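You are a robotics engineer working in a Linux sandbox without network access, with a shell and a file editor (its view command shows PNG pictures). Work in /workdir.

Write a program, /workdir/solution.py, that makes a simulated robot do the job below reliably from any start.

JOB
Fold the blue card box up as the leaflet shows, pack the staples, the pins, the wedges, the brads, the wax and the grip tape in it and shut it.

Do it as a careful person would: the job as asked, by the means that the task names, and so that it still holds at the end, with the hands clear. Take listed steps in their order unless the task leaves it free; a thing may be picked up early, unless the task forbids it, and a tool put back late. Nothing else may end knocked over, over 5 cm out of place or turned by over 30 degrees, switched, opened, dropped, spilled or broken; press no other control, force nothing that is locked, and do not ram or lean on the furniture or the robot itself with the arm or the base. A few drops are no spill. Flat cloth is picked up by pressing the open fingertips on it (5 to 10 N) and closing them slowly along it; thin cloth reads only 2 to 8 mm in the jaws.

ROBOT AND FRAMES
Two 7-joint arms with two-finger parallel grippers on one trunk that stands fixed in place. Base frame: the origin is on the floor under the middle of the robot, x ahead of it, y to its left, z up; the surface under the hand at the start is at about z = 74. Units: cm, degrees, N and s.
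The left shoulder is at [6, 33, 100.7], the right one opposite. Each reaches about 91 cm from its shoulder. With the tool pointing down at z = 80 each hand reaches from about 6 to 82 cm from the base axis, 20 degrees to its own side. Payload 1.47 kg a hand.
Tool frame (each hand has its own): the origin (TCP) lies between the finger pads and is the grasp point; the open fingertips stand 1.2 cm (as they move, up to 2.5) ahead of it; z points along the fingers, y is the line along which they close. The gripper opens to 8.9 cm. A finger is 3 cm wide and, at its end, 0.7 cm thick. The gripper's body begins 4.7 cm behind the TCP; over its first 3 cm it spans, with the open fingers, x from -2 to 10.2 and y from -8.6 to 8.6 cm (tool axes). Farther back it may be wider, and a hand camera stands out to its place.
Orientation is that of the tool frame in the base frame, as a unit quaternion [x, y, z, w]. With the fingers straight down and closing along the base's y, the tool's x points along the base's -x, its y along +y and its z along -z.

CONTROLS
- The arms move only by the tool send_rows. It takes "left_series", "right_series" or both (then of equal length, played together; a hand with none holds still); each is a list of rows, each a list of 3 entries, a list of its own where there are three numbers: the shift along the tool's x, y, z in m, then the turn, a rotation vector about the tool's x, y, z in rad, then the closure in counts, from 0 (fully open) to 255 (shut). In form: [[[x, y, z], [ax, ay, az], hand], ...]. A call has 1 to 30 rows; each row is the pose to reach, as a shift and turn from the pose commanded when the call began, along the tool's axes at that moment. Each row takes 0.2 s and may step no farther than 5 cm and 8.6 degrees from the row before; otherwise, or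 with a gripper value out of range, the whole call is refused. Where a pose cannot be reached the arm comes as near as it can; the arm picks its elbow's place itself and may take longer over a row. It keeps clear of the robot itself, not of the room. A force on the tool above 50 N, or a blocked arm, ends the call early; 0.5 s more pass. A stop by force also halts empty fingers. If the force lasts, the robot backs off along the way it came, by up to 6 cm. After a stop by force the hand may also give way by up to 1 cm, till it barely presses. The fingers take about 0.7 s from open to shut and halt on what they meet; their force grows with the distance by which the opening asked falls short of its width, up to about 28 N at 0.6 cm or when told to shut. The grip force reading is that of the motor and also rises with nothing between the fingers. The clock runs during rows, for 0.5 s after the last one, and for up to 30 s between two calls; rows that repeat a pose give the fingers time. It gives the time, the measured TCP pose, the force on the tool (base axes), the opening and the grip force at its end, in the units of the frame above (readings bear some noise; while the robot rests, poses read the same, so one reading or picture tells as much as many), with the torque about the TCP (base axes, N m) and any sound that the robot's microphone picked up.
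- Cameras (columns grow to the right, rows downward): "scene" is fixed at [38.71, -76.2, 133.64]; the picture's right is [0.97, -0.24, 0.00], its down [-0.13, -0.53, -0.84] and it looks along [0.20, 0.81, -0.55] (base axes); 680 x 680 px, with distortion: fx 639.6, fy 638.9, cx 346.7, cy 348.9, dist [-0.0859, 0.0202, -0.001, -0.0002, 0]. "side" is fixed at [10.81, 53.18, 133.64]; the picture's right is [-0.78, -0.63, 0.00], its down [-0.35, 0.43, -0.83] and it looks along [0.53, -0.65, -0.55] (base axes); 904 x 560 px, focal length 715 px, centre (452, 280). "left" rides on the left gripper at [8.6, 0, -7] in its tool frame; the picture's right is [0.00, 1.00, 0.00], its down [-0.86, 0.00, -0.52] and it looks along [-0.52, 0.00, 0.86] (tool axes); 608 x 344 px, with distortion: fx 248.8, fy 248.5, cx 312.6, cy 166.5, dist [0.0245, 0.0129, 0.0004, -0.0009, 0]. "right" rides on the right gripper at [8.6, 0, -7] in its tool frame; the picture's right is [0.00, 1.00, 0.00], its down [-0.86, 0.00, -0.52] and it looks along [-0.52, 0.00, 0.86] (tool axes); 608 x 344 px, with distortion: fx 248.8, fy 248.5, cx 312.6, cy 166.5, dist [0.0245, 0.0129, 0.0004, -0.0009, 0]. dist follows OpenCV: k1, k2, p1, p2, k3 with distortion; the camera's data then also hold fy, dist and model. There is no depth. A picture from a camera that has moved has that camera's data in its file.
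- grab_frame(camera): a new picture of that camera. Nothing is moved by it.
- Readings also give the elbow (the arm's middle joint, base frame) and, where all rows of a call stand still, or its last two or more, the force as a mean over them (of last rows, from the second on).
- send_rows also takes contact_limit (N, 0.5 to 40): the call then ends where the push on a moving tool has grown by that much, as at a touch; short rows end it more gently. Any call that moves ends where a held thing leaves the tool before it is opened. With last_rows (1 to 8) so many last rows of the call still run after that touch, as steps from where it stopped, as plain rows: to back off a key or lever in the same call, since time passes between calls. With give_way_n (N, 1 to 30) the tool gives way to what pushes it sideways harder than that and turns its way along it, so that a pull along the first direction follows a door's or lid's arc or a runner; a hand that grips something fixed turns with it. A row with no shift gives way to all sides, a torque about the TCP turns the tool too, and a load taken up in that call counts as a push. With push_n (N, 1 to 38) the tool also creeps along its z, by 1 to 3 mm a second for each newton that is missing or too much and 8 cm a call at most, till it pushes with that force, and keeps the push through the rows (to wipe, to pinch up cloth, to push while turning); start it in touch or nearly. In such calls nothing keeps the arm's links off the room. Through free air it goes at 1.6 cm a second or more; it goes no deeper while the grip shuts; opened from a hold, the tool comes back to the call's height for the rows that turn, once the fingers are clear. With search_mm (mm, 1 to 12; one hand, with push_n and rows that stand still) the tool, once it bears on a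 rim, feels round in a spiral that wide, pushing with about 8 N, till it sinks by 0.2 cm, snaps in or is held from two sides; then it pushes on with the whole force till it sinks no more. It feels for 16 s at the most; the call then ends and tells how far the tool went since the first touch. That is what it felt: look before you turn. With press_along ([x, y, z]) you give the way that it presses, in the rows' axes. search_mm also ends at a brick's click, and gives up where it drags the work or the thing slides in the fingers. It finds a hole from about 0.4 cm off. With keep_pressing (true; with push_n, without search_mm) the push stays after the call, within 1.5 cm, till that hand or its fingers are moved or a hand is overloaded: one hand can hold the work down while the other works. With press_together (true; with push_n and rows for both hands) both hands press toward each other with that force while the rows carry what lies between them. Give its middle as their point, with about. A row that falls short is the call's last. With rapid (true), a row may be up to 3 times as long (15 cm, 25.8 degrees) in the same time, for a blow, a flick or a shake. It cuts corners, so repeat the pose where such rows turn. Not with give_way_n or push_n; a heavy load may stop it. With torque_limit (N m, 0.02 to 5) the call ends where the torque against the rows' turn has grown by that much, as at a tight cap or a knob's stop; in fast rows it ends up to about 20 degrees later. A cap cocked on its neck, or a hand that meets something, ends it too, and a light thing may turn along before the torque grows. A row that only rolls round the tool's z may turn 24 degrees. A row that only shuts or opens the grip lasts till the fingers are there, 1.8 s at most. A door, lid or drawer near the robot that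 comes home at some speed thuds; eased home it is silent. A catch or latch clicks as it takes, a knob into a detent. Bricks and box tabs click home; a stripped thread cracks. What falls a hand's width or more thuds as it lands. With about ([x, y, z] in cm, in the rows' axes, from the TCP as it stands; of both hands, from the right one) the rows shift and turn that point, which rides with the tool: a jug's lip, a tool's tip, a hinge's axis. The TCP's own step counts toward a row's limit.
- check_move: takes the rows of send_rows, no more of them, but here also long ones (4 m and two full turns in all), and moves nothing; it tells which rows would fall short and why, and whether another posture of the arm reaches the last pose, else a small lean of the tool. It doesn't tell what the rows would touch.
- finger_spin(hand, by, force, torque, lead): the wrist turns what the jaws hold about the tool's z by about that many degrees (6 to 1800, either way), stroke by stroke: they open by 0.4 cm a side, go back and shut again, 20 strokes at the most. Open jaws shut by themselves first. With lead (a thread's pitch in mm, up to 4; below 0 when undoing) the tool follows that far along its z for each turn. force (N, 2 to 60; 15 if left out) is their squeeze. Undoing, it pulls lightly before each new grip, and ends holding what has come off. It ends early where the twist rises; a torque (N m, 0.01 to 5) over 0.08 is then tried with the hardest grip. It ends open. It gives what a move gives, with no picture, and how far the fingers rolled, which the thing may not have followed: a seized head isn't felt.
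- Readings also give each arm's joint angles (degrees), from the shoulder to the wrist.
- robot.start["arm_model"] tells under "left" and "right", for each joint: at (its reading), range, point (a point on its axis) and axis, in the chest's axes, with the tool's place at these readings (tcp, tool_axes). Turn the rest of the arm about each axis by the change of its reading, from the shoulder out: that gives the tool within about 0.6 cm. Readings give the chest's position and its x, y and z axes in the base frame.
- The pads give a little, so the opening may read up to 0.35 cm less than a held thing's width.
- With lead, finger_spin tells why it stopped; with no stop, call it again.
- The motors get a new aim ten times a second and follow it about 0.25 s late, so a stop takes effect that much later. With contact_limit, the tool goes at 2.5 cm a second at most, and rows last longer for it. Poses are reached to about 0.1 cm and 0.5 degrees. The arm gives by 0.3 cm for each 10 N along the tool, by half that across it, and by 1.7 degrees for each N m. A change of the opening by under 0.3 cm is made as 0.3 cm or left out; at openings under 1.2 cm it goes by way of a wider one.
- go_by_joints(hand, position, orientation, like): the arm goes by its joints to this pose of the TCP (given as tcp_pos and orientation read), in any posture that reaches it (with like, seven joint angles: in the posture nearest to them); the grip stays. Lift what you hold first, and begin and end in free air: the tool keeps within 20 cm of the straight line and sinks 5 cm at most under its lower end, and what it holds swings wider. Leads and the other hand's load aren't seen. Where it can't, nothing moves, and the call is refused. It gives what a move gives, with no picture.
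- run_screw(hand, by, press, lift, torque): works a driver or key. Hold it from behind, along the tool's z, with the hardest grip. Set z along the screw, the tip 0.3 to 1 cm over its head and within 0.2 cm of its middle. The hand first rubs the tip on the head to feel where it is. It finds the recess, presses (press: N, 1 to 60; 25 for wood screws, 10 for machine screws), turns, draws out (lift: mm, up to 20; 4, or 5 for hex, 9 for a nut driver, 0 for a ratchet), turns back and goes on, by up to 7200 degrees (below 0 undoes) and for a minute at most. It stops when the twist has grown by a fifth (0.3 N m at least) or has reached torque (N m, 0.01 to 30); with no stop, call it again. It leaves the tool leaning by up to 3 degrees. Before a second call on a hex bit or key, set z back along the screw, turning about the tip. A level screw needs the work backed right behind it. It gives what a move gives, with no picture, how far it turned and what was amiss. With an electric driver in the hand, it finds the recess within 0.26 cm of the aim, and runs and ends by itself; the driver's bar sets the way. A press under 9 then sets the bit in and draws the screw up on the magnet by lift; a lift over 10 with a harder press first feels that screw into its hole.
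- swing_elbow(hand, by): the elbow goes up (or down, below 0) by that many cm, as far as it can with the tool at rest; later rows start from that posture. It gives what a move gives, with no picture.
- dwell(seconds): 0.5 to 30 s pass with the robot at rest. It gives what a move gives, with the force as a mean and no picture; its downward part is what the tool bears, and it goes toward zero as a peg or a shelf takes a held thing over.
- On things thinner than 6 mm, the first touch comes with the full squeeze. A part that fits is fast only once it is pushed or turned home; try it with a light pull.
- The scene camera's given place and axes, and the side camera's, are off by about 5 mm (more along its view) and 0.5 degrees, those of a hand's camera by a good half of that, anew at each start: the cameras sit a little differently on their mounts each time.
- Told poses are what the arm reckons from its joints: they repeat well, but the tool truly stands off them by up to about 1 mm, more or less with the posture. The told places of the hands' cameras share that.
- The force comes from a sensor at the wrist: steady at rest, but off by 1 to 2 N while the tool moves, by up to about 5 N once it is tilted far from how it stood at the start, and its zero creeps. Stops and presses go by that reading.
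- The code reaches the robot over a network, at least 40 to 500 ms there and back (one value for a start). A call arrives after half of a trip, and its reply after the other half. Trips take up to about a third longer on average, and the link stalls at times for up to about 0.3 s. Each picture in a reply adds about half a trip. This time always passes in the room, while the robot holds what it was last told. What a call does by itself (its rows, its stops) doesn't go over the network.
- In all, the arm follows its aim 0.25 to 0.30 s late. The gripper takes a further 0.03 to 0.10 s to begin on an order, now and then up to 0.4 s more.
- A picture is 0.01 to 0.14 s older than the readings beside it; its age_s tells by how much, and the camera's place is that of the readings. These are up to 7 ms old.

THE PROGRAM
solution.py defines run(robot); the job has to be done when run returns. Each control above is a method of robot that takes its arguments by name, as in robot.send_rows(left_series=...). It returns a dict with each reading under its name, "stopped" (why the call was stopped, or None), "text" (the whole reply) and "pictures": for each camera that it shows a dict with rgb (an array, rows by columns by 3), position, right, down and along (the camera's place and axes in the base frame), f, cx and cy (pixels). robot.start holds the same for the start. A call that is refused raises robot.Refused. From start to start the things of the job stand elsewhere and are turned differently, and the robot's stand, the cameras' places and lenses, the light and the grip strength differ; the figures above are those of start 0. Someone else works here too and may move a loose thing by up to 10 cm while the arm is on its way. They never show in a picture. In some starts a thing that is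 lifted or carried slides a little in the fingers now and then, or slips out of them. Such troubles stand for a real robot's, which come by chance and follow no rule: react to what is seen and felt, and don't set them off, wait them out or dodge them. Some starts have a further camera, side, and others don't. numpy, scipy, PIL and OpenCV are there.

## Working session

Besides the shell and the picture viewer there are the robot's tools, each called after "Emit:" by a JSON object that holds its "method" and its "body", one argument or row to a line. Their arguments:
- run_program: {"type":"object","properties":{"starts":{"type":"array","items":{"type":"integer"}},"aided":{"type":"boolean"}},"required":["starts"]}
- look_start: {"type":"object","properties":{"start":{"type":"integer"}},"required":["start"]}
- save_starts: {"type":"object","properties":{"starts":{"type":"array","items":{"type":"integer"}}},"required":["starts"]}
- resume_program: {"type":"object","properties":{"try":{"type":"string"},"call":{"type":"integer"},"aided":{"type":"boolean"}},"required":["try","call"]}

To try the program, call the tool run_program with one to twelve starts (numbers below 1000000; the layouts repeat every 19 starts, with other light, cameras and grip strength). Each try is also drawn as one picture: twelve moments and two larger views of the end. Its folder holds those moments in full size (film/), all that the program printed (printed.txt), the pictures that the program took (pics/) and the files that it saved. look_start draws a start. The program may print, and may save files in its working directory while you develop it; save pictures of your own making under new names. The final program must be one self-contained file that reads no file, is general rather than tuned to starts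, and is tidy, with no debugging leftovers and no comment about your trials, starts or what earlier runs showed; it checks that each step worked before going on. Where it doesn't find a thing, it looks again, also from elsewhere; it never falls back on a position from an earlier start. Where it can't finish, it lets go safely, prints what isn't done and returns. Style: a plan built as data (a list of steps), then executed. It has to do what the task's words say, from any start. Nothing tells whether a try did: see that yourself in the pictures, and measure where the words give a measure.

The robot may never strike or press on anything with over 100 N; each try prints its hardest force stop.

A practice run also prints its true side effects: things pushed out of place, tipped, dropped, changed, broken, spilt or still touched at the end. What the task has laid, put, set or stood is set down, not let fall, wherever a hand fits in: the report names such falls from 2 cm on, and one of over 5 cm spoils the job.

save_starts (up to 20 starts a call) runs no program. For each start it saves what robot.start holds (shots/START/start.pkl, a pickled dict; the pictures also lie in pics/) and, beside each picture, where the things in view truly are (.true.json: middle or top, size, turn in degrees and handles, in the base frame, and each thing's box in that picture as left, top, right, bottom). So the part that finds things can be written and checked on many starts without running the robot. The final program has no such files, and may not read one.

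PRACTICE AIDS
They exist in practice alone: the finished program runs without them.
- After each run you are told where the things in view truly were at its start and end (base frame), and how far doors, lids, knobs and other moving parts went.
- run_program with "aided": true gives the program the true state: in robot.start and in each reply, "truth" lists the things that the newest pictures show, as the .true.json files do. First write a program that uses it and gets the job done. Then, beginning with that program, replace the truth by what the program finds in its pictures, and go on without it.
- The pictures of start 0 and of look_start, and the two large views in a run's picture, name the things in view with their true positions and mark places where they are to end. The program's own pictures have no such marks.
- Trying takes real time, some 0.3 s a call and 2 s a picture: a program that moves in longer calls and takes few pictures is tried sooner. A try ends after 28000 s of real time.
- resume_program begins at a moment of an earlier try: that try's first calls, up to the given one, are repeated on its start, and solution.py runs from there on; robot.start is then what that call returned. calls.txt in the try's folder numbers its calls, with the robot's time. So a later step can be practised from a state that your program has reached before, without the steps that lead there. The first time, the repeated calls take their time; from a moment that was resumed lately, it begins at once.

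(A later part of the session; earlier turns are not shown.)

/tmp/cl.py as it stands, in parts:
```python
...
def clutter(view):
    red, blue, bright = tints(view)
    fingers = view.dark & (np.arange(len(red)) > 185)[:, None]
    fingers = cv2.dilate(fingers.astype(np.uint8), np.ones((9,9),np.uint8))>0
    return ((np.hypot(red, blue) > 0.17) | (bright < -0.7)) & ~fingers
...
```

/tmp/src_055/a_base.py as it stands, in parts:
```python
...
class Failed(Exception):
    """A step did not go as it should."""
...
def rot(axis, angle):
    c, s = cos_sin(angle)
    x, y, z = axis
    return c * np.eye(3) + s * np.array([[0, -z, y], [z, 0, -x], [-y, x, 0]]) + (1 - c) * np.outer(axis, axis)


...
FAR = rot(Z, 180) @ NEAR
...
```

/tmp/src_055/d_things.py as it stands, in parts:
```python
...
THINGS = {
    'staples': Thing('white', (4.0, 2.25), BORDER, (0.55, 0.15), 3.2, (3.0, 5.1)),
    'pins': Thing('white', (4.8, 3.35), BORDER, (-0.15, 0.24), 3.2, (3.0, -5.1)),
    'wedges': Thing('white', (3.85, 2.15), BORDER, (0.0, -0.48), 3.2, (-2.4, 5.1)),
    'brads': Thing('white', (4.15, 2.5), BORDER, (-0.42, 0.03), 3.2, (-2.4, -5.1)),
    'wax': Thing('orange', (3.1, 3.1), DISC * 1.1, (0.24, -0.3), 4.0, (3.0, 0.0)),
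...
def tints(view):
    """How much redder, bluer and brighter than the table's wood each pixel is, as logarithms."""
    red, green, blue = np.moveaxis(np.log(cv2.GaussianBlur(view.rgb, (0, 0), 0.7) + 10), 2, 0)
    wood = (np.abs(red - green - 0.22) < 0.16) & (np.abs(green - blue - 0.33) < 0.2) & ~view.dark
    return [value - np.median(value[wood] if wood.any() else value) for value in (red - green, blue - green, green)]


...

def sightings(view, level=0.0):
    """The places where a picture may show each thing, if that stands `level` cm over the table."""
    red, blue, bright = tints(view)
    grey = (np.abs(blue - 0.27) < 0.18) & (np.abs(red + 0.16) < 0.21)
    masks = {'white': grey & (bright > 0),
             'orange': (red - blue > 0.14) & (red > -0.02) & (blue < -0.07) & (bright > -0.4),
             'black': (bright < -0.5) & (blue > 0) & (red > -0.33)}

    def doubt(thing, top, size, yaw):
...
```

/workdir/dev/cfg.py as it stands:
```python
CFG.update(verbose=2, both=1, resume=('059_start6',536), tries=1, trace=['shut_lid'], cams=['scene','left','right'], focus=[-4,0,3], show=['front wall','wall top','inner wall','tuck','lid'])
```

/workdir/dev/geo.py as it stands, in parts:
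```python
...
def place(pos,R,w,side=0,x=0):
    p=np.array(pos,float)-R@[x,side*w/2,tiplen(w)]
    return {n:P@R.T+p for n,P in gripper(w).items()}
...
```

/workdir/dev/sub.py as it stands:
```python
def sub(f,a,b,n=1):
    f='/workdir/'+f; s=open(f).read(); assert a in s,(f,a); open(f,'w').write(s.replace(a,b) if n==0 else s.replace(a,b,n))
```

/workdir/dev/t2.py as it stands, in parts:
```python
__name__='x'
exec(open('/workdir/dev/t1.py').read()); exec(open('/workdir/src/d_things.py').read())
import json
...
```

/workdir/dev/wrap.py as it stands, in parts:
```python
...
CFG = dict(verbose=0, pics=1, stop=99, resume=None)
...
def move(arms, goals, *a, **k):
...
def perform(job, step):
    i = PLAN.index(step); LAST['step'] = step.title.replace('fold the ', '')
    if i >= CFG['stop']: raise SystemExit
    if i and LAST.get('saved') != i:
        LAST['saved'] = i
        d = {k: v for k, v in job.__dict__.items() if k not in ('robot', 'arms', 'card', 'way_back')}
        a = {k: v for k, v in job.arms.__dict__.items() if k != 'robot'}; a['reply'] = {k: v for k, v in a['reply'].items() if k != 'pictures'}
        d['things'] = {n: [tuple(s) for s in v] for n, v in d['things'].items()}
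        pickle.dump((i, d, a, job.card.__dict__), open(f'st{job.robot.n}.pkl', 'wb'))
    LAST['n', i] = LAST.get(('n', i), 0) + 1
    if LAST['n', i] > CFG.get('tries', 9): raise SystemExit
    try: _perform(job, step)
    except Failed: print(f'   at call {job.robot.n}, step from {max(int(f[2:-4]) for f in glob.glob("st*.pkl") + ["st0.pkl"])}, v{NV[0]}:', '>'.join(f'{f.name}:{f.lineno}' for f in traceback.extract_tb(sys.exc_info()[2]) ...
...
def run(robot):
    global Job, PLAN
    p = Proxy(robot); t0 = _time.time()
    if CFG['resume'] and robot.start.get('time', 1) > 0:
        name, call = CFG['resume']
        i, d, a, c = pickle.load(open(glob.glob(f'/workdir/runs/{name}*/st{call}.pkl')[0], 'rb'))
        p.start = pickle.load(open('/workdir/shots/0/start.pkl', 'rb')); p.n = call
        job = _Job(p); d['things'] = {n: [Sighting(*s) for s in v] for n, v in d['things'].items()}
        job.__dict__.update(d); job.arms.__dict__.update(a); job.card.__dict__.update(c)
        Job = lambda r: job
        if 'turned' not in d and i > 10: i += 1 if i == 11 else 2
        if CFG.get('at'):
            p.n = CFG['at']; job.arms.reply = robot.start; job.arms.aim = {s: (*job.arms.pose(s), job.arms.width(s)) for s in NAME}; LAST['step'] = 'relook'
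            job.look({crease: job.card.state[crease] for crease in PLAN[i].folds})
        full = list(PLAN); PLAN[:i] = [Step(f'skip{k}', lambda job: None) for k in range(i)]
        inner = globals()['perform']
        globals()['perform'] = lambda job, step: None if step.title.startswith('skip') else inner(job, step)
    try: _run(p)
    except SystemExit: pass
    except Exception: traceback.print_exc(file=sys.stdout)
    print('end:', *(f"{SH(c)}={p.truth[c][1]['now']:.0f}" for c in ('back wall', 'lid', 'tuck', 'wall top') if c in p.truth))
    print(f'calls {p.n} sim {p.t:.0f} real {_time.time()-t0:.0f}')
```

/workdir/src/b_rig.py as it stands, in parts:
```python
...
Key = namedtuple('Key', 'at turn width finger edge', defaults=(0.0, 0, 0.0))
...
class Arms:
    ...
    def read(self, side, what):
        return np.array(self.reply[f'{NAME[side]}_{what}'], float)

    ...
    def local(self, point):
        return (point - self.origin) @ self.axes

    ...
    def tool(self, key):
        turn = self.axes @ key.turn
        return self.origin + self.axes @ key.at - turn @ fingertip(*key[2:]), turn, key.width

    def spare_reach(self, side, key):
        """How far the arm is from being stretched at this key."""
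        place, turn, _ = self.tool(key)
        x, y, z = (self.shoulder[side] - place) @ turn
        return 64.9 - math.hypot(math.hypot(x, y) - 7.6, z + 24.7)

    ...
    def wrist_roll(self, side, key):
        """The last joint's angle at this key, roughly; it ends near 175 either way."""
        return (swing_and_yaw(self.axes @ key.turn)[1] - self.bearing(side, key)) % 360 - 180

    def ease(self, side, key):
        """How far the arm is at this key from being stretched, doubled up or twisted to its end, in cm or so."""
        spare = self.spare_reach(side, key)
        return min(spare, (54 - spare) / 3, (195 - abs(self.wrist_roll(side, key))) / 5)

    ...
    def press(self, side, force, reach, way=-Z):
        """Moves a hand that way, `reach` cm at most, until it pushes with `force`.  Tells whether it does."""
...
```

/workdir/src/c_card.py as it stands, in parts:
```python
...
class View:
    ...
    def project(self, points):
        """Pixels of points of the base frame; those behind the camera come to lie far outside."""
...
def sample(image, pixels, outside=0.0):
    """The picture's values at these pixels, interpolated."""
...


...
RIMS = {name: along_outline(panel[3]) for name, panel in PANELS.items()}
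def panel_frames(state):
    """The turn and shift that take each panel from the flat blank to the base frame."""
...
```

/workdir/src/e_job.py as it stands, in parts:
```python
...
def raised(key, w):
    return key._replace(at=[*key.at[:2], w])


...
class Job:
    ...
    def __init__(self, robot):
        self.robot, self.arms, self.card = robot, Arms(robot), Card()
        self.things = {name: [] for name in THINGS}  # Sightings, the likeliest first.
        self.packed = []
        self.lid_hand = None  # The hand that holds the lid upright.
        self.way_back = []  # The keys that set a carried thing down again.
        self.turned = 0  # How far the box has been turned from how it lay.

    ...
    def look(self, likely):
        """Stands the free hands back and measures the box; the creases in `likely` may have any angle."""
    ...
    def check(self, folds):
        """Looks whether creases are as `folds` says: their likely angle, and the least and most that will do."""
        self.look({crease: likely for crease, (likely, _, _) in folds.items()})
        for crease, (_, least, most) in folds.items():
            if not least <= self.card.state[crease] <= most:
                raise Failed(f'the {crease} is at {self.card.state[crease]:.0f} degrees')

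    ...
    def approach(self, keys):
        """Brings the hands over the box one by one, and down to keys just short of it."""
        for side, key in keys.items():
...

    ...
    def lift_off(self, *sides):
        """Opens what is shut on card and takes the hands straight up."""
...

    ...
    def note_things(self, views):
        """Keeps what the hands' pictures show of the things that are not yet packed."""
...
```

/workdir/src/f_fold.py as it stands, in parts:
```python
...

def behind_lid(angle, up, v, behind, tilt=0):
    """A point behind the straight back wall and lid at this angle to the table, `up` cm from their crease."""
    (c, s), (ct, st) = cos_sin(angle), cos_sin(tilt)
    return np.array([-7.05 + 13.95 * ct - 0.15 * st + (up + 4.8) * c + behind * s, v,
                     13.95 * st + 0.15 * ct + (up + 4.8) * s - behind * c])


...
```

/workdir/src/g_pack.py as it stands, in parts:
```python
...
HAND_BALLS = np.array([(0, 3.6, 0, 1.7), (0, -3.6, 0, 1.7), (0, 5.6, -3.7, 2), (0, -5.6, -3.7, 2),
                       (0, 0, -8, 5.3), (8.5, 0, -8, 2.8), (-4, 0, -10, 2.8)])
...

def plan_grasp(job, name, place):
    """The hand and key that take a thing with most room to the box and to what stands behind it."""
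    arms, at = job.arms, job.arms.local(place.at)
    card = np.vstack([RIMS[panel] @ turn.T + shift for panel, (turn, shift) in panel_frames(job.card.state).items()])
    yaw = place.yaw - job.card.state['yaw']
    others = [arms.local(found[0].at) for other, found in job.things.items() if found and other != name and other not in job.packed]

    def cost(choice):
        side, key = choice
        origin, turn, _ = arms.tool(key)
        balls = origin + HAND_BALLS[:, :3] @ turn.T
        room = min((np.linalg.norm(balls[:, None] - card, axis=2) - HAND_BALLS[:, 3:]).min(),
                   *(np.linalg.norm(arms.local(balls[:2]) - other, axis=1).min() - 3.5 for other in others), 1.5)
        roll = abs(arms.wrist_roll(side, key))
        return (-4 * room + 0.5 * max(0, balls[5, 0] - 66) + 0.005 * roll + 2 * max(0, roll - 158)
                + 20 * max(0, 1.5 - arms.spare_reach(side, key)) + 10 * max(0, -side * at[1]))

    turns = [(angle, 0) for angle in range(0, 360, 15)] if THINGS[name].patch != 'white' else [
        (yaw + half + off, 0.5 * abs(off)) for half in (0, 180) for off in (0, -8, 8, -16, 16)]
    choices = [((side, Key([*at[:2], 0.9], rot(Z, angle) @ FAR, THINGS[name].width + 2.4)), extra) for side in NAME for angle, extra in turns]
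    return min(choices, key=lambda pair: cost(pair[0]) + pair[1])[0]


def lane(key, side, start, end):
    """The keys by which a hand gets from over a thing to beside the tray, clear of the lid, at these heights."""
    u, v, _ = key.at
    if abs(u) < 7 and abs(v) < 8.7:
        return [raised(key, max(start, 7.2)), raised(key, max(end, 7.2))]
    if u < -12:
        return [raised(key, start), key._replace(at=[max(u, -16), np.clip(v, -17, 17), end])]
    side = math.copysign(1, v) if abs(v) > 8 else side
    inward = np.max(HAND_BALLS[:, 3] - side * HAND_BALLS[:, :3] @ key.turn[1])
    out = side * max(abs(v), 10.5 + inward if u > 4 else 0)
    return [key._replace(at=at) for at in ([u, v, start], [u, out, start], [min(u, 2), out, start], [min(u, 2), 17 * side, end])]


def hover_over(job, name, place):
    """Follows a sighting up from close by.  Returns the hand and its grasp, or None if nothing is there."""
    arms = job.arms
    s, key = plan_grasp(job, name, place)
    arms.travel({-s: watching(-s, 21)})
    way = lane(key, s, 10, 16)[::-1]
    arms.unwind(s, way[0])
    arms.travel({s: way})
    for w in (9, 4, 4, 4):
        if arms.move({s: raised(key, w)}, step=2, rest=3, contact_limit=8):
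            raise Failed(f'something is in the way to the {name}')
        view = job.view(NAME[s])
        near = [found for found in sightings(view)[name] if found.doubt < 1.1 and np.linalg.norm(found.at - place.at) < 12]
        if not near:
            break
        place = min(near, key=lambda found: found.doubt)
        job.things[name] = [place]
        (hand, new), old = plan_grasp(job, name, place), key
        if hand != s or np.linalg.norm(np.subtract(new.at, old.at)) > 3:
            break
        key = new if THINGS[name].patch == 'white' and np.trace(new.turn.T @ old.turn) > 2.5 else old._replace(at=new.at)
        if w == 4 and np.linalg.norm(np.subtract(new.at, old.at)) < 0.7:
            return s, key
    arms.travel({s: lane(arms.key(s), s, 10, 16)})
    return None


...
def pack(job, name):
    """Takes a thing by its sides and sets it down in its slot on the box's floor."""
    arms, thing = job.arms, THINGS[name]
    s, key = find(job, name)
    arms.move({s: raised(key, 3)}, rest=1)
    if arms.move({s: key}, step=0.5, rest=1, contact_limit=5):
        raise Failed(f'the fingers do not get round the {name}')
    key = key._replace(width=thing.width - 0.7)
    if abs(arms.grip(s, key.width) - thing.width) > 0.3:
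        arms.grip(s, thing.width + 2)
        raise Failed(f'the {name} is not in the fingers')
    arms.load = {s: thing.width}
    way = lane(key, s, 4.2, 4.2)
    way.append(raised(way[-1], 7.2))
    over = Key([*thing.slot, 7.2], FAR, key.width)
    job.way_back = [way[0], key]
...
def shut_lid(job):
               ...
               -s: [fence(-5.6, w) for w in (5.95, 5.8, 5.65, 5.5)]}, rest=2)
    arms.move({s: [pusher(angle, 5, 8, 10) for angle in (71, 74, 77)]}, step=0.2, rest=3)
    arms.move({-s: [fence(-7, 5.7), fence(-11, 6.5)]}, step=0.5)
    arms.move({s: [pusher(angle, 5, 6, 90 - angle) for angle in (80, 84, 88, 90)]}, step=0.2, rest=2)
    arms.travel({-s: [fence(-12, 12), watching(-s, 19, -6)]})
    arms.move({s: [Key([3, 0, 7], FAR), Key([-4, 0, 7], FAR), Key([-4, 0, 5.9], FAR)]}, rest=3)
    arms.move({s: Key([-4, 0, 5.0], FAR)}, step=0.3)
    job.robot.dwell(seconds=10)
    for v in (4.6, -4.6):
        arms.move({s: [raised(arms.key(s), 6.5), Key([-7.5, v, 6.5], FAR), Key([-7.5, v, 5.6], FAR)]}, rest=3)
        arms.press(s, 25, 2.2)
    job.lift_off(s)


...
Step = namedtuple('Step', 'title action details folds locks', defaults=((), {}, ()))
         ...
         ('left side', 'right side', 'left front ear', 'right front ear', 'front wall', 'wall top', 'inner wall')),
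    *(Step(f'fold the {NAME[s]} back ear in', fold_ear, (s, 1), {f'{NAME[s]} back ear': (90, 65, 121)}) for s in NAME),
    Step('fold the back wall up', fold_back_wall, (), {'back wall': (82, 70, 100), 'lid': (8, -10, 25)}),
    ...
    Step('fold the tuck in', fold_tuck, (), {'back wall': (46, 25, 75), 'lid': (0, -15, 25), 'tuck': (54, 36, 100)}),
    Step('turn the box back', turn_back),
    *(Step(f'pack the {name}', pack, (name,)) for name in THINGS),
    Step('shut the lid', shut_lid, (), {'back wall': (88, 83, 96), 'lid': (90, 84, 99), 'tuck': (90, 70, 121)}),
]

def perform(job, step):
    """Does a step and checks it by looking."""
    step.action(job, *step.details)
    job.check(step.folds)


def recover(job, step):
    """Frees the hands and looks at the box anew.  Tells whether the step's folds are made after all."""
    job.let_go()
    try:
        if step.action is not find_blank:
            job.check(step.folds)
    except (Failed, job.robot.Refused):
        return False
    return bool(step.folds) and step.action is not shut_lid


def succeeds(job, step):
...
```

View /tmp/m.png

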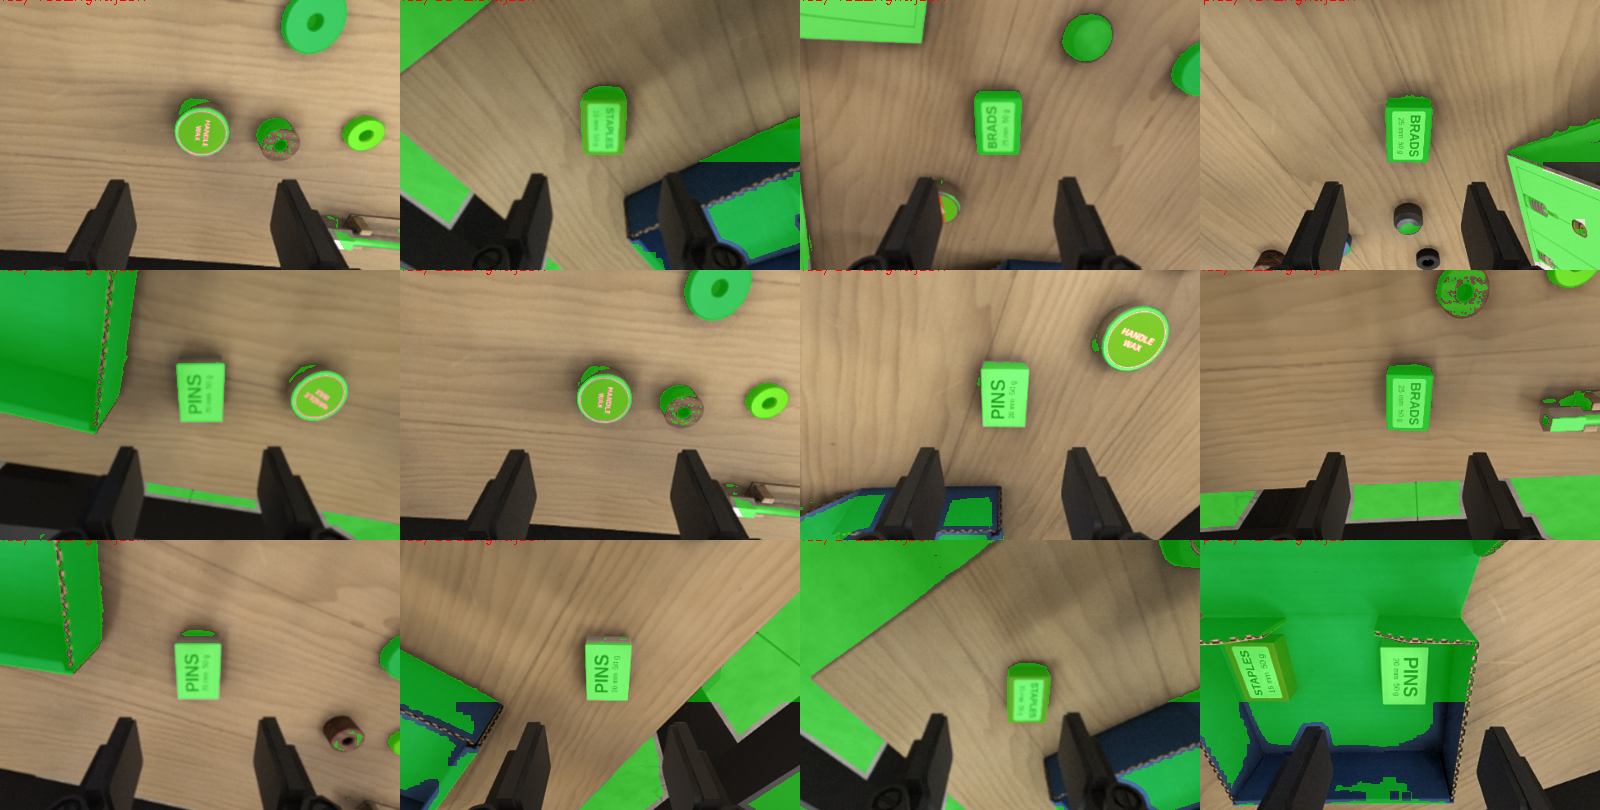

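```bash
cd /workdir && cat dev/sub.py && cat > /tmp/e.py <<'E'
exec(open('/workdir/dev/sub.py').read())
sub('src/d_things.py', '''def sightings(view, level=0.0):''', '''def clutter(view):
    """Where a hand's picture shows something other than the bare table or the hand's own fingers."""
    red, blue, bright = tints(view)
    fingers = cv2.dilate(np.uint8(view.dark & (np.arange(len(red)) > 185)[:, None]), np.ones((9, 9), np.uint8))
    mask = np.uint8((np.hypot(red, blue) > 0.13) | (bright < -0.6)) & (1 - fingers)
    return cv2.morphologyEx(mask, cv2.MORPH_CLOSE, np.ones((7, 7), np.uint8))


def sightings(view, level=0.0):''')
sub('src/e_job.py', '''        self.packed = []
''', '''        self.packed = []
        self.surroundings = {}  # For a thing, a close view of it and the clutter in that.
        self.blocked = {name: [] for name in THINGS}  # Grasps at which the fingers did not get down.
''')
s=open('src/g_pack.py').read()
a=s.index('def plan_grasp'); b=s.index('def lane')
s=s[:a]+'''def crowding(job, name, key):
    """How much of the table under the open fingers at this key is taken up, as far as that is known."""
    share = 0.3 * sum(abs(key.turn[:, 1] @ old.turn[:, 1]) > 0.8 and key.width >= old.width for old in job.blocked[name])
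    if name in job.surroundings:
        view, mask = job.surroundings[name]
        under = np.array([(x, finger * (key.width / 2 + y), -0.4)
                          for x in (-1.6, -0.8, 0, 0.8, 1.6) for y in (0.2, 0.7, 1.2) for finger in (1, -1)])
        share += sample(mask, view.project(job.arms.origin + (key.at + under @ key.turn.T) @ job.arms.axes.T)).mean()
    return share


def plan_grasp(job, name, place, present=None):
    """The hand and key that take a thing with most room round them, or else the `present` ones."""
    arms, thing, at = job.arms, THINGS[name], job.arms.local(place.at)
    card = np.vstack([RIMS[panel] @ turn.T + shift for panel, (turn, shift) in panel_frames(job.card.state).items()])
    others = [arms.local(found[0].at) for other, found in job.things.items() if found and other not in (name, *job.packed)]
    yaw = place.yaw - job.card.state['yaw']

    def cost(side, key):
        origin, turn, _ = arms.tool(key)
        balls = origin + HAND_BALLS[:, :3] @ turn.T
        room = min((np.linalg.norm(balls[:, None] - card, axis=2) - HAND_BALLS[:, 3:]).min(),
                   *(np.linalg.norm(arms.local(balls[:2]) - other, axis=1).min() - 3.5 for other in others), 1.5)
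        roll = abs(arms.wrist_roll(side, key))
        awkward = (0.5 * max(0, balls[5, 0] - 66) + 0.005 * roll + 2 * max(0, roll - 158)
                   + 20 * max(0, 1.5 - arms.spare_reach(side, key)) + 10 * max(0, -side * at[1]))
        kept = bool(present) and side == present[0] and np.trace(key.turn.T @ present[1].turn) > 2.95
        return awkward - 4 * room + 25 * crowding(job, name, key) - 0.8 * key.width - 1.5 * kept

    if thing.patch == 'white':
        turns = [(yaw + half + off, 0.5 * abs(off)) for half in (0, 180) for off in (0, -8, 8, -16, 16)]
    else:
        turns = [(angle, 0) for angle in range(0, 360, 15)]
    choices = [(side, Key([*at[:2], 0.9], rot(Z, angle) @ FAR, thing.width + play), askew)
               for side in NAME for angle, askew in turns for play in (2.4, 1.2)]
    return min(choices, key=lambda choice: cost(*choice[:2]) + choice[2])[:2]


'''+s[b:]
open('src/g_pack.py','w').write(s)
sub('src/g_pack.py', '''        (hand, new), old = plan_grasp(job, name, place), key
        if hand != s or np.linalg.norm(np.subtract(new.at, old.at)) > 3:
            break
        key = new if THINGS[name].patch == 'white' and np.trace(new.turn.T @ old.turn) > 2.5 else old._replace(at=new.at)
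        if w == 4 and np.linalg.norm(np.subtract(new.at, old.at)) < 0.7:
            return s, key
''', '''        if w == 9:
            job.surroundings[name] = view, clutter(view)
        hand, better = plan_grasp(job, name, place, (s, key))
        shift = np.linalg.norm(np.subtract(better.at, key.at))
        if hand != s or shift > 3 or np.trace(better.turn.T @ key.turn) < 2.5:
            break
        key = better
        if w == 4 and shift < 0.7:
            return s, key
''')
sub('src/g_pack.py', '''    if arms.move({s: key}, step=0.5, rest=1, contact_limit=5):
''', '''    if arms.move({s: key}, step=0.5, rest=1, contact_limit=5):
        job.blocked[name].append(key)
''')
sub('src/g_pack.py', '''    for v in (4.6, -4.6):
        arms.move({s: [raised(arms.key(s), 6.5), Key([-7.5, v, 6.5], FAR), Key([-7.5, v, 5.6], FAR)]}, rest=3)
        arms.press(s, 25, 2.2)
    job.lift_off(s)
''', '''    press_wall_top(job, s)
''')
sub('src/f_fold.py', '''def behind_lid(''', '''def press_wall_top(job, s):
    """Presses on the double front wall over each of its tabs."""
    arms = job.arms
    for v in (4.6, -4.6):
        arms.move({s: [raised(arms.key(s), 6.5), Key([-7.5, v, 6.5], FAR), Key([-7.5, v, 5.6], FAR)]}, step=1.5, rest=3)
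        if not arms.press(s, 25, 2.2):
            raise Failed('the front wall is not under the fingers')
    job.lift_off(s)


def seat_tabs(job):
    """Presses the tabs all the way into their slots; they rise a little whenever the wall is pinched."""
    s = max(NAME, key=lambda side: job.arms.ease(side, Key([-7.5, 0, 5], FAR)))
    job.approach({s: Key([-7.5, 4.6, 6.5], FAR)})
    press_wall_top(job, s)


def behind_lid(''')
sub('src/g_pack.py', '''    *(Step(f'fold the {NAME[s]} back ear in\'''', '''    Step('press the tabs home', seat_tabs),
    *(Step(f'fold the {NAME[s]} back ear in\'''')
sub('src/g_pack.py', '''    Step('turn the box back', turn_back),
''', '''    Step('turn the box back', turn_back),
    Step('press the tabs home again', seat_tabs),
''')
E
python3 /tmp/e.py; cat dev/m; sed -n 1,200p dev/mock.py
```

```text
def sub(f,a,b,n=1):
    f='/workdir/'+f; s=open(f).read(); assert a in s,(f,a); open(f,'w').write(s.replace(a,b) if n==0 else s.replace(a,b,n))
cd /workdir/dev; (python3 mock.py 0 1 2 3 4 5 6 7 8 > /tmp/a.txt & python3 mock.py 9 10 11 12 13 14 15 16 17 18 > /tmp/b.txt; wait); cat /tmp/a.txt /tmp/b.txt
import pickle,glob,json,sys,os
for f in sorted(glob.glob('/workdir/src/[a-z]_*.py')): exec(open(f).read())
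from scipy.spatial import cKDTree
G={}; exec(open('/workdir/dev/geo.py').read(),G)
def truth(k):
    T={}
    for f in glob.glob(f'/workdir/shots/{k}/pics/*.true.json'):
        J=json.load(open(f)); J=J if isinstance(J,list) else J['things']
        for t in J: T[t['name']]=t
    return T
Rot=Rotation; exec(open('/workdir/dev/kin.py').read())
class R:
    Refused=KeyError
    def dwell(s,**k): pass
    def swing_elbow(s,**k): pass
cloud={}
def pts(aim):
    w=round(aim[2]*2)/2
    if w not in cloud: cloud[w]=np.vstack(list(G['gripper'](w).values()))[::7]
    return cloud[w]@aim[1].T+aim[0]
def play(self,paths,limits):
    for i in range(len(next(iter(paths.values())))):
        for s,p in paths.items():
            a,b=self.aim[s],p[i]; self.aim[s]=b
            if np.linalg.norm(a[0]-b[0])>4.95 or np.degrees(np.linalg.norm(rotvec(a[1].T@b[1])))>8.5: LOG['bad']=LOG.get('bad',0)+1
            Q[s],e=KIN[s].ik(b[0],b[1],Q[s],iters=15,margin=0.0); LOG['ik']=max(LOG.get('ik',0),e*10); LOG['j4']=max(LOG.get('j4',0),np.degrees(Q[s][3])); LOG['j1']=max(LOG.get('j1',0),np.degrees(abs(Q[s][[0,2,4]]).max())); LOG['j2']=max(LOG.get('j2',0),np.degrees(abs(Q[s][1])))
            k=self.key(s); LOG['reach']=min(LOG.get('reach',99),self.spare_reach(s,k)); LOG['roll']=max(LOG.get('roll',0),abs(self.wrist_roll(s,k)))
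        if i%3==0: 
            d=cKDTree(pts(self.aim[1])).query(pts(self.aim[-1]),distance_upper_bound=8)[0]
            if d.min()<LOG.get('gap',99): LOG['gap']=d.min(); LOG['where']=(self.local(pts(self.aim[-1])[d.argmin()]).round(1),self.key(1).at.round(1),self.key(-1).at.round(1))
        LOG['rows']=LOG.get('rows',0)+1
    if os.environ.get('V') and os.environ['V'] in LOG.get('title',''): print('   ',*(f'{NAME[s][0]} {self.key(s).at.round(0)} {np.degrees(Q[s]).round().astype(int)}' for s in paths),round(LOG['ik']))
    return False
Arms.play=play; Arms.pose=lambda s,side:s.aim[side][:2] if hasattr(s,'aim') else (np.array([45.,20*side,104]),FAR)
Arms.width=lambda s,side:(s.aim[side][2]+.5*(2<s.aim[side][2]<3.6) if hasattr(s,'aim') else 0); Arms.press=lambda s,side,f,reach,way=-Z:(s.shift(side,way*reach*.55),True)[1]; import itertools; CNT=itertools.count(); Arms.force=lambda s,side:np.array([5.*next(CNT),0,0])
Job.glance=lambda s,sides=NAME:[None]*3; Job.view=lambda s,c:None
Job.pinch=lambda s,side,key,t:(s.arms.move({side:key}),s.arms.grip(side,0))
Arms.read=lambda s,side,what:np.degrees(Q[side])
Job.views=lambda s,sides=NAME:[]; Card.fit=lambda s,*a,**k:1; Card.scan=lambda s,v,l:s.state.update(l)
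look=Job.look
Job.look=look
def unwind(self,side,key):
    p,Rm,_=self.tool(key._replace(width=self.aim[side][2])); like=np.radians([-side * self.bearing(side, key), 0, 0, 125, 0, 50, side * self.wrist_roll(side, key)]); best=None
    for j7 in(0,):
        q=like.copy(); q,e=KIN[side].ik(p,Rm,q,iters=100)
        c=e*10+np.linalg.norm(q-like)
        if best is None or c<best[0]: best=c,q,e
    _,q,e=best; LOG['ik']=max(LOG.get('ik',0),e*10); p0=self.aim[side][0]
    for t in np.linspace(0,1,9):
        a,Ra=KIN[side].fk(t*q+(1-t)*Q[side])[:2]; tt=np.clip((a-p0)@(p-p0)/max(1e-6,(p-p0)@(p-p0)),0,1)
        LOG['dev']=max(LOG.get('dev',0),np.linalg.norm(a-p0-tt*(p-p0))/3); LOG['sink']=max(LOG.get('sink',0),min(p[2],p0[2])-a[2])
        d=cKDTree(pts((a,Ra,self.aim[side][2]))).query(pts(self.aim[-side]),distance_upper_bound=8)[0].min(); LOG['jgap']=min(LOG.get('jgap',9),d)
    Q[side]=q; self.aim[side]=(p,Rm,self.aim[side][2])
Arms.unwind=unwind
for arg in sys.argv[1:]:
    pose=[float(a) for a in arg.split(',')] if ',' in arg else None; k=16 if pose else int(arg)
    T=truth(k); r=R(); r.start=pickle.load(open(f'/workdir/shots/{k}/start.pkl','rb')); job=Job(r); b=T['blue card box']
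    job.card.state.update(x=b['centre'][0],y=b['centre'][1],yaw=b['yaw']+90); job.settle(); LOG={}
    if pose: job.card.state.update(x=pose[0],y=pose[1],yaw=pose[2]); job.settle(); T={}
    TH={n:[Sighting(0,np.array(T[n]['centre'])+[0,0,.9],T[n]['yaw'])] if n in T else [] for n in THINGS}; job.things={n:list(v) for n,v in TH.items()}
    sightings=lambda v,level=0:TH if level==0 else {n:[Sighting(0,job.arms.origin+job.arms.axes@[*t.slot,2],0)] for n,t in THINGS.items()}
    KIN={s:Arm(r.start,NAME[s]) for s in NAME}; Q={s:np.radians([20,10,0,120,0,50,20.]) for s in NAME}; LOG={'first':1}; job.look({}); out=[]; rows=0
    for st in PLAN[1:]:
        LOG={'title':st.title}
        if st.action is pack and not TH[st.details[0]]: continue
        try: perform(job,st)
        except Failed as e:
            import traceback; tb=[f for f in traceback.extract_tb(sys.exc_info()[2]) if f.name not in('move','travel','shift','perform','<module>','<lambda>','check','grip','press','unwind')]
            out.append(f'{st.title[5:].replace("the ","")} FAIL '+'>'.join(f'{f.name}:{f.lineno}' for f in tb[-2:])+('' if 'reach' in str(e) else str(e))); job.card.state.update({c:v[0] for c,v in st.folds.items()}); continue
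        job.card.lock(st.locks); rows+=LOG['rows']; LOG.setdefault('gap',9)
        bad=[f'{n}={LOG[n]:.0f}' for n,c in(('bad','bad' in LOG),('reach',LOG['reach']<2.5),('ik',LOG['ik']>1),('j4',LOG['j4']>176),('j1',LOG['j1']>165),('j2',LOG['j2']>80),('dev',LOG.get('dev',0)>3),('sink',LOG.get('sink',0)>3),('jgap',LOG.get('jgap',9)<2),('gap',LOG['gap']<(2.5 if k==17 else 0))) if c]
        if LOG['gap']<.7 and k==17: print(st.title,LOG['where'])
        if bad: out.append(st.title[5:].replace('the ','')+':'+','.join(bad))
    print(arg,rows,' | '.join(out),flush=True)
```

```bash
cd /workdir && cat > /tmp/e.py <<'E'
exec(open('/workdir/dev/sub.py').read())
sub('dev/wrap.py', "        if 'turned' not in d and i > 10: i += 1 if i == 11 else 2\n", "        if 'blocked' not in d: i += (i >= 7) + (i >= 14)\n        if CFG.get('step'): i = CFG['step']\n")
sub('dev/wrap.py', "if k not in ('robot', 'arms', 'card', 'way_back')}", "if k not in ('robot', 'arms', 'card', 'way_back', 'surroundings')}; d['blocked'] = {n: [] for n in THINGS}")
sub('dev/mock.py', "Job.glance=lambda", "clutter=lambda v:None; crowding=lambda *a:0\nJob.glance=lambda")
E
python3 /tmp/e.py; time dev/m; dev/grid
```

```text
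0 2484 
1 2501 wedges:reach=2
2 2487 
3 2532 left back ear in:reach=1
4 2520 
5 2506 
6 2544 
7 2463 
8 2548 
9 2506 tuck in:j1=170,dev=11
10 2551 
11 2578 tuck in:dev=11
12 2460 wedges:reach=1
13 2465 right front ear in:reach=2
14 2540 
15 2545 
16 2506 
fold the left side up (array([1.2, 1.2, 5.7]), array([0. , 4. , 3.9]), array([ 0. ,  1. , -0.3]))
fold the right side up (array([-0.4, -1.8,  7.4]), array([-0. , -1. , -0.3]), array([-0. , -4.1,  4. ]))
17 2474 left side up:gap=0 | right side up:gap=0 | inner wall in:gap=1
18 2524 left front ear in:j4=176 | tuck in:j1=172,dev=11,sink=3 | grip tape:j4=181
36,-11,-35 1914 left side up:j4=180 | right side up:j4=181,dev=13 | right front ear in:j4=177 | back wall up:ik=15,j4=181
36,-11,0 1831 right front ear in:ik=4,j4=181
36,-11,35 1960 back wall up:j1=174,j2=100,dev=9,sink=17 | box back:j1=175,dev=6,sink=18 | lid:ik=152,j4=181,j2=101,dev=12,sink=8
36,0,-35 1927 left side up:j4=180,j1=175 | right side up:j4=180 | left back ear in:j1=175 | back wall up:j1=175,j2=106,dev=9 | box back:j1=174,dev=6,sink=18
36,0,35 1916 left side up:j4=180 | right side up:j4=180,j1=175 | right back ear in:j1=173 | back wall up:j1=175,j2=106,dev=9 | tuck in:j1=175,dev=11 | box back:j1=174,dev=6,sink=18
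36,9,-35 1950 left back ear in:ik=3 | back wall up:j1=174,j2=101,dev=9,sink=17 | box back:j1=173,dev=6,sink=18 | lid:ik=203,j4=176,j2=114,dev=9
36,9,0 1826 left front ear in:j4=180
36,9,35 1876 left side up:j4=181,dev=13 | right side up:j4=180
45,-11,-35 1862 left back ear in:reach=2
45,-11,0 1796 
45,-11,35 1918 lid:dev=6,sink=18
45,0,-35 1858 
45,0,35 1897 
45,9,-35 1874 right side up:j1=173,dev=6,sink=19 | lid:dev=6,sink=18
45,9,0 1794 
45,9,35 1893 
54,-11,-35 1861 left side up:reach=1 | right side up:reach=1 | left front ear in:reach=2 | right front ear in:reach=-2,ik=38,j2=93 | front wall up:reach=2 | inner wall in:reach=2 |  tabs home:reach=2 | left back ear in:reach=-5,ik=51 | right back ear in:reach=2 | box back:reach=2 |  tabs home again:reach=2 | lid:reach=2
54,-11,0 1796 right front ear in:reach=1
54,-11,35 1890 front wall up:reach=1 | lid:dev=4,sink=10
54,0,-35 1874 left side up:ik=1 | right side up:reach=2,dev=6 | front wall up:reach=1 | inner wall in:reach=2 | left back ear in:reach=-0,ik=7
54,0,35 1913 left side up:reach=2 | left front ear in:dev=7 | front wall up:reach=1 | inner wall in:reach=2 | right back ear in:reach=-0,ik=6
54,9,-35 1856 front wall up:reach=1 | lid:j1=175,dev=3,sink=9
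54,9,0 1794 left front ear in:reach=2
54,9,35 1892 left side up:reach=1 | right side up:reach=1 | left front ear in:reach=-1,ik=16 | right front ear in:reach=2 | front wall up:reach=2 | inner wall in:reach=2,dev=4,sink=4 |  tabs home:reach=2 | left back ear in:reach=2 | right back ear in:reach=-4,ik=42 | box back:reach=2 |  tabs home again:reach=2 | lid:reach=2
real	0m33.842s
user	1m2.491s
sys	0m0.506s
```

```bash
cd /workdir && grep -H "moved in calls\|Trouble" runs/05[89]*/log.txt | sed 's/runs\///; s/\/log.txt//' | cut -c1-150
```

```text
059_start1:Trouble in "pack the staples": it has slipped out of the fingers
059_start5:   staples moved in calls 321..322 by [-5.  -0.8  0. ]
059_start5:Trouble in "pack the staples": it has slipped out of the fingers
059_start5:   brads moved in calls 421..422 by [-8.   1.8  0. ]
059_start5:Trouble in "pack the brads": it has slipped out of the fingers
059_start6:Trouble in "pack the wax": the fingers do not get round the wax
059_start6:Trouble in "pack the wax": the fingers do not get round the wax
059_start6:Trouble in "pack the wax": the fingers do not get round the wax
059_start6:Trouble in "pack the wax": the fingers do not get round the wax
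059_start7:   pins moved in calls 114..115 by [6.4 0.8 0. ]
059_start7:Trouble in "fold the right front ear in": stopped in row 3 (left hand): the force on the tool passed its limit at 50 N (the readings are fr
059_start7:   staples moved in calls 336..337 by [-0.2 -4.2 -0.1]
059_start7:Trouble in "pack the staples": it has slipped out of the fingers
```

```bash
cd /workdir && cat > /tmp/e.py <<'E'
exec(open('/workdir/dev/sub.py').read())
sub('src/e_job.py', '''        self.look({crease: likely for crease, (likely, _, _) in folds.items()})
''', '''        self.look({crease: likely for crease, (likely, _, _) in folds.items()})
''')
sub('src/g_pack.py', '''    try:
        if step.action is not find_blank:
            job.check(step.folds)
    except (Failed, job.robot.Refused):
        return False
    return bool(step.folds) and step.action is not shut_lid
''', '''    if step.action is find_blank:
        return False
    try:
        job.note_things(job.look(likely_angles(step.folds)))
        job.check(step.folds)
    except (Failed, job.robot.Refused):
        return False
    return bool(step.folds) and step.action is not shut_lid
''')
sub('src/g_pack.py', '''    step.action(job, *step.details)
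    job.check(step.folds)
''', '''    step.action(job, *step.details)
    job.look(likely_angles(step.folds))
    job.check(step.folds)
''')
sub('src/g_pack.py', '''def perform(job, step):''', '''def likely_angles(folds):
    return {crease: likely for crease, (likely, _, _) in folds.items()}


def perform(job, step):''')
sub('src/e_job.py', '''        """Looks whether creases are as `folds` says: their likely angle, and the least and most that will do."""
        self.look({crease: likely for crease, (likely, _, _) in folds.items()})
''', '''        """Makes sure that creases were last seen between the least and most angles that `folds` gives."""
''')
E
python3 /tmp/e.py; dev/b "verbose=0"
```

```text
(no output)
```

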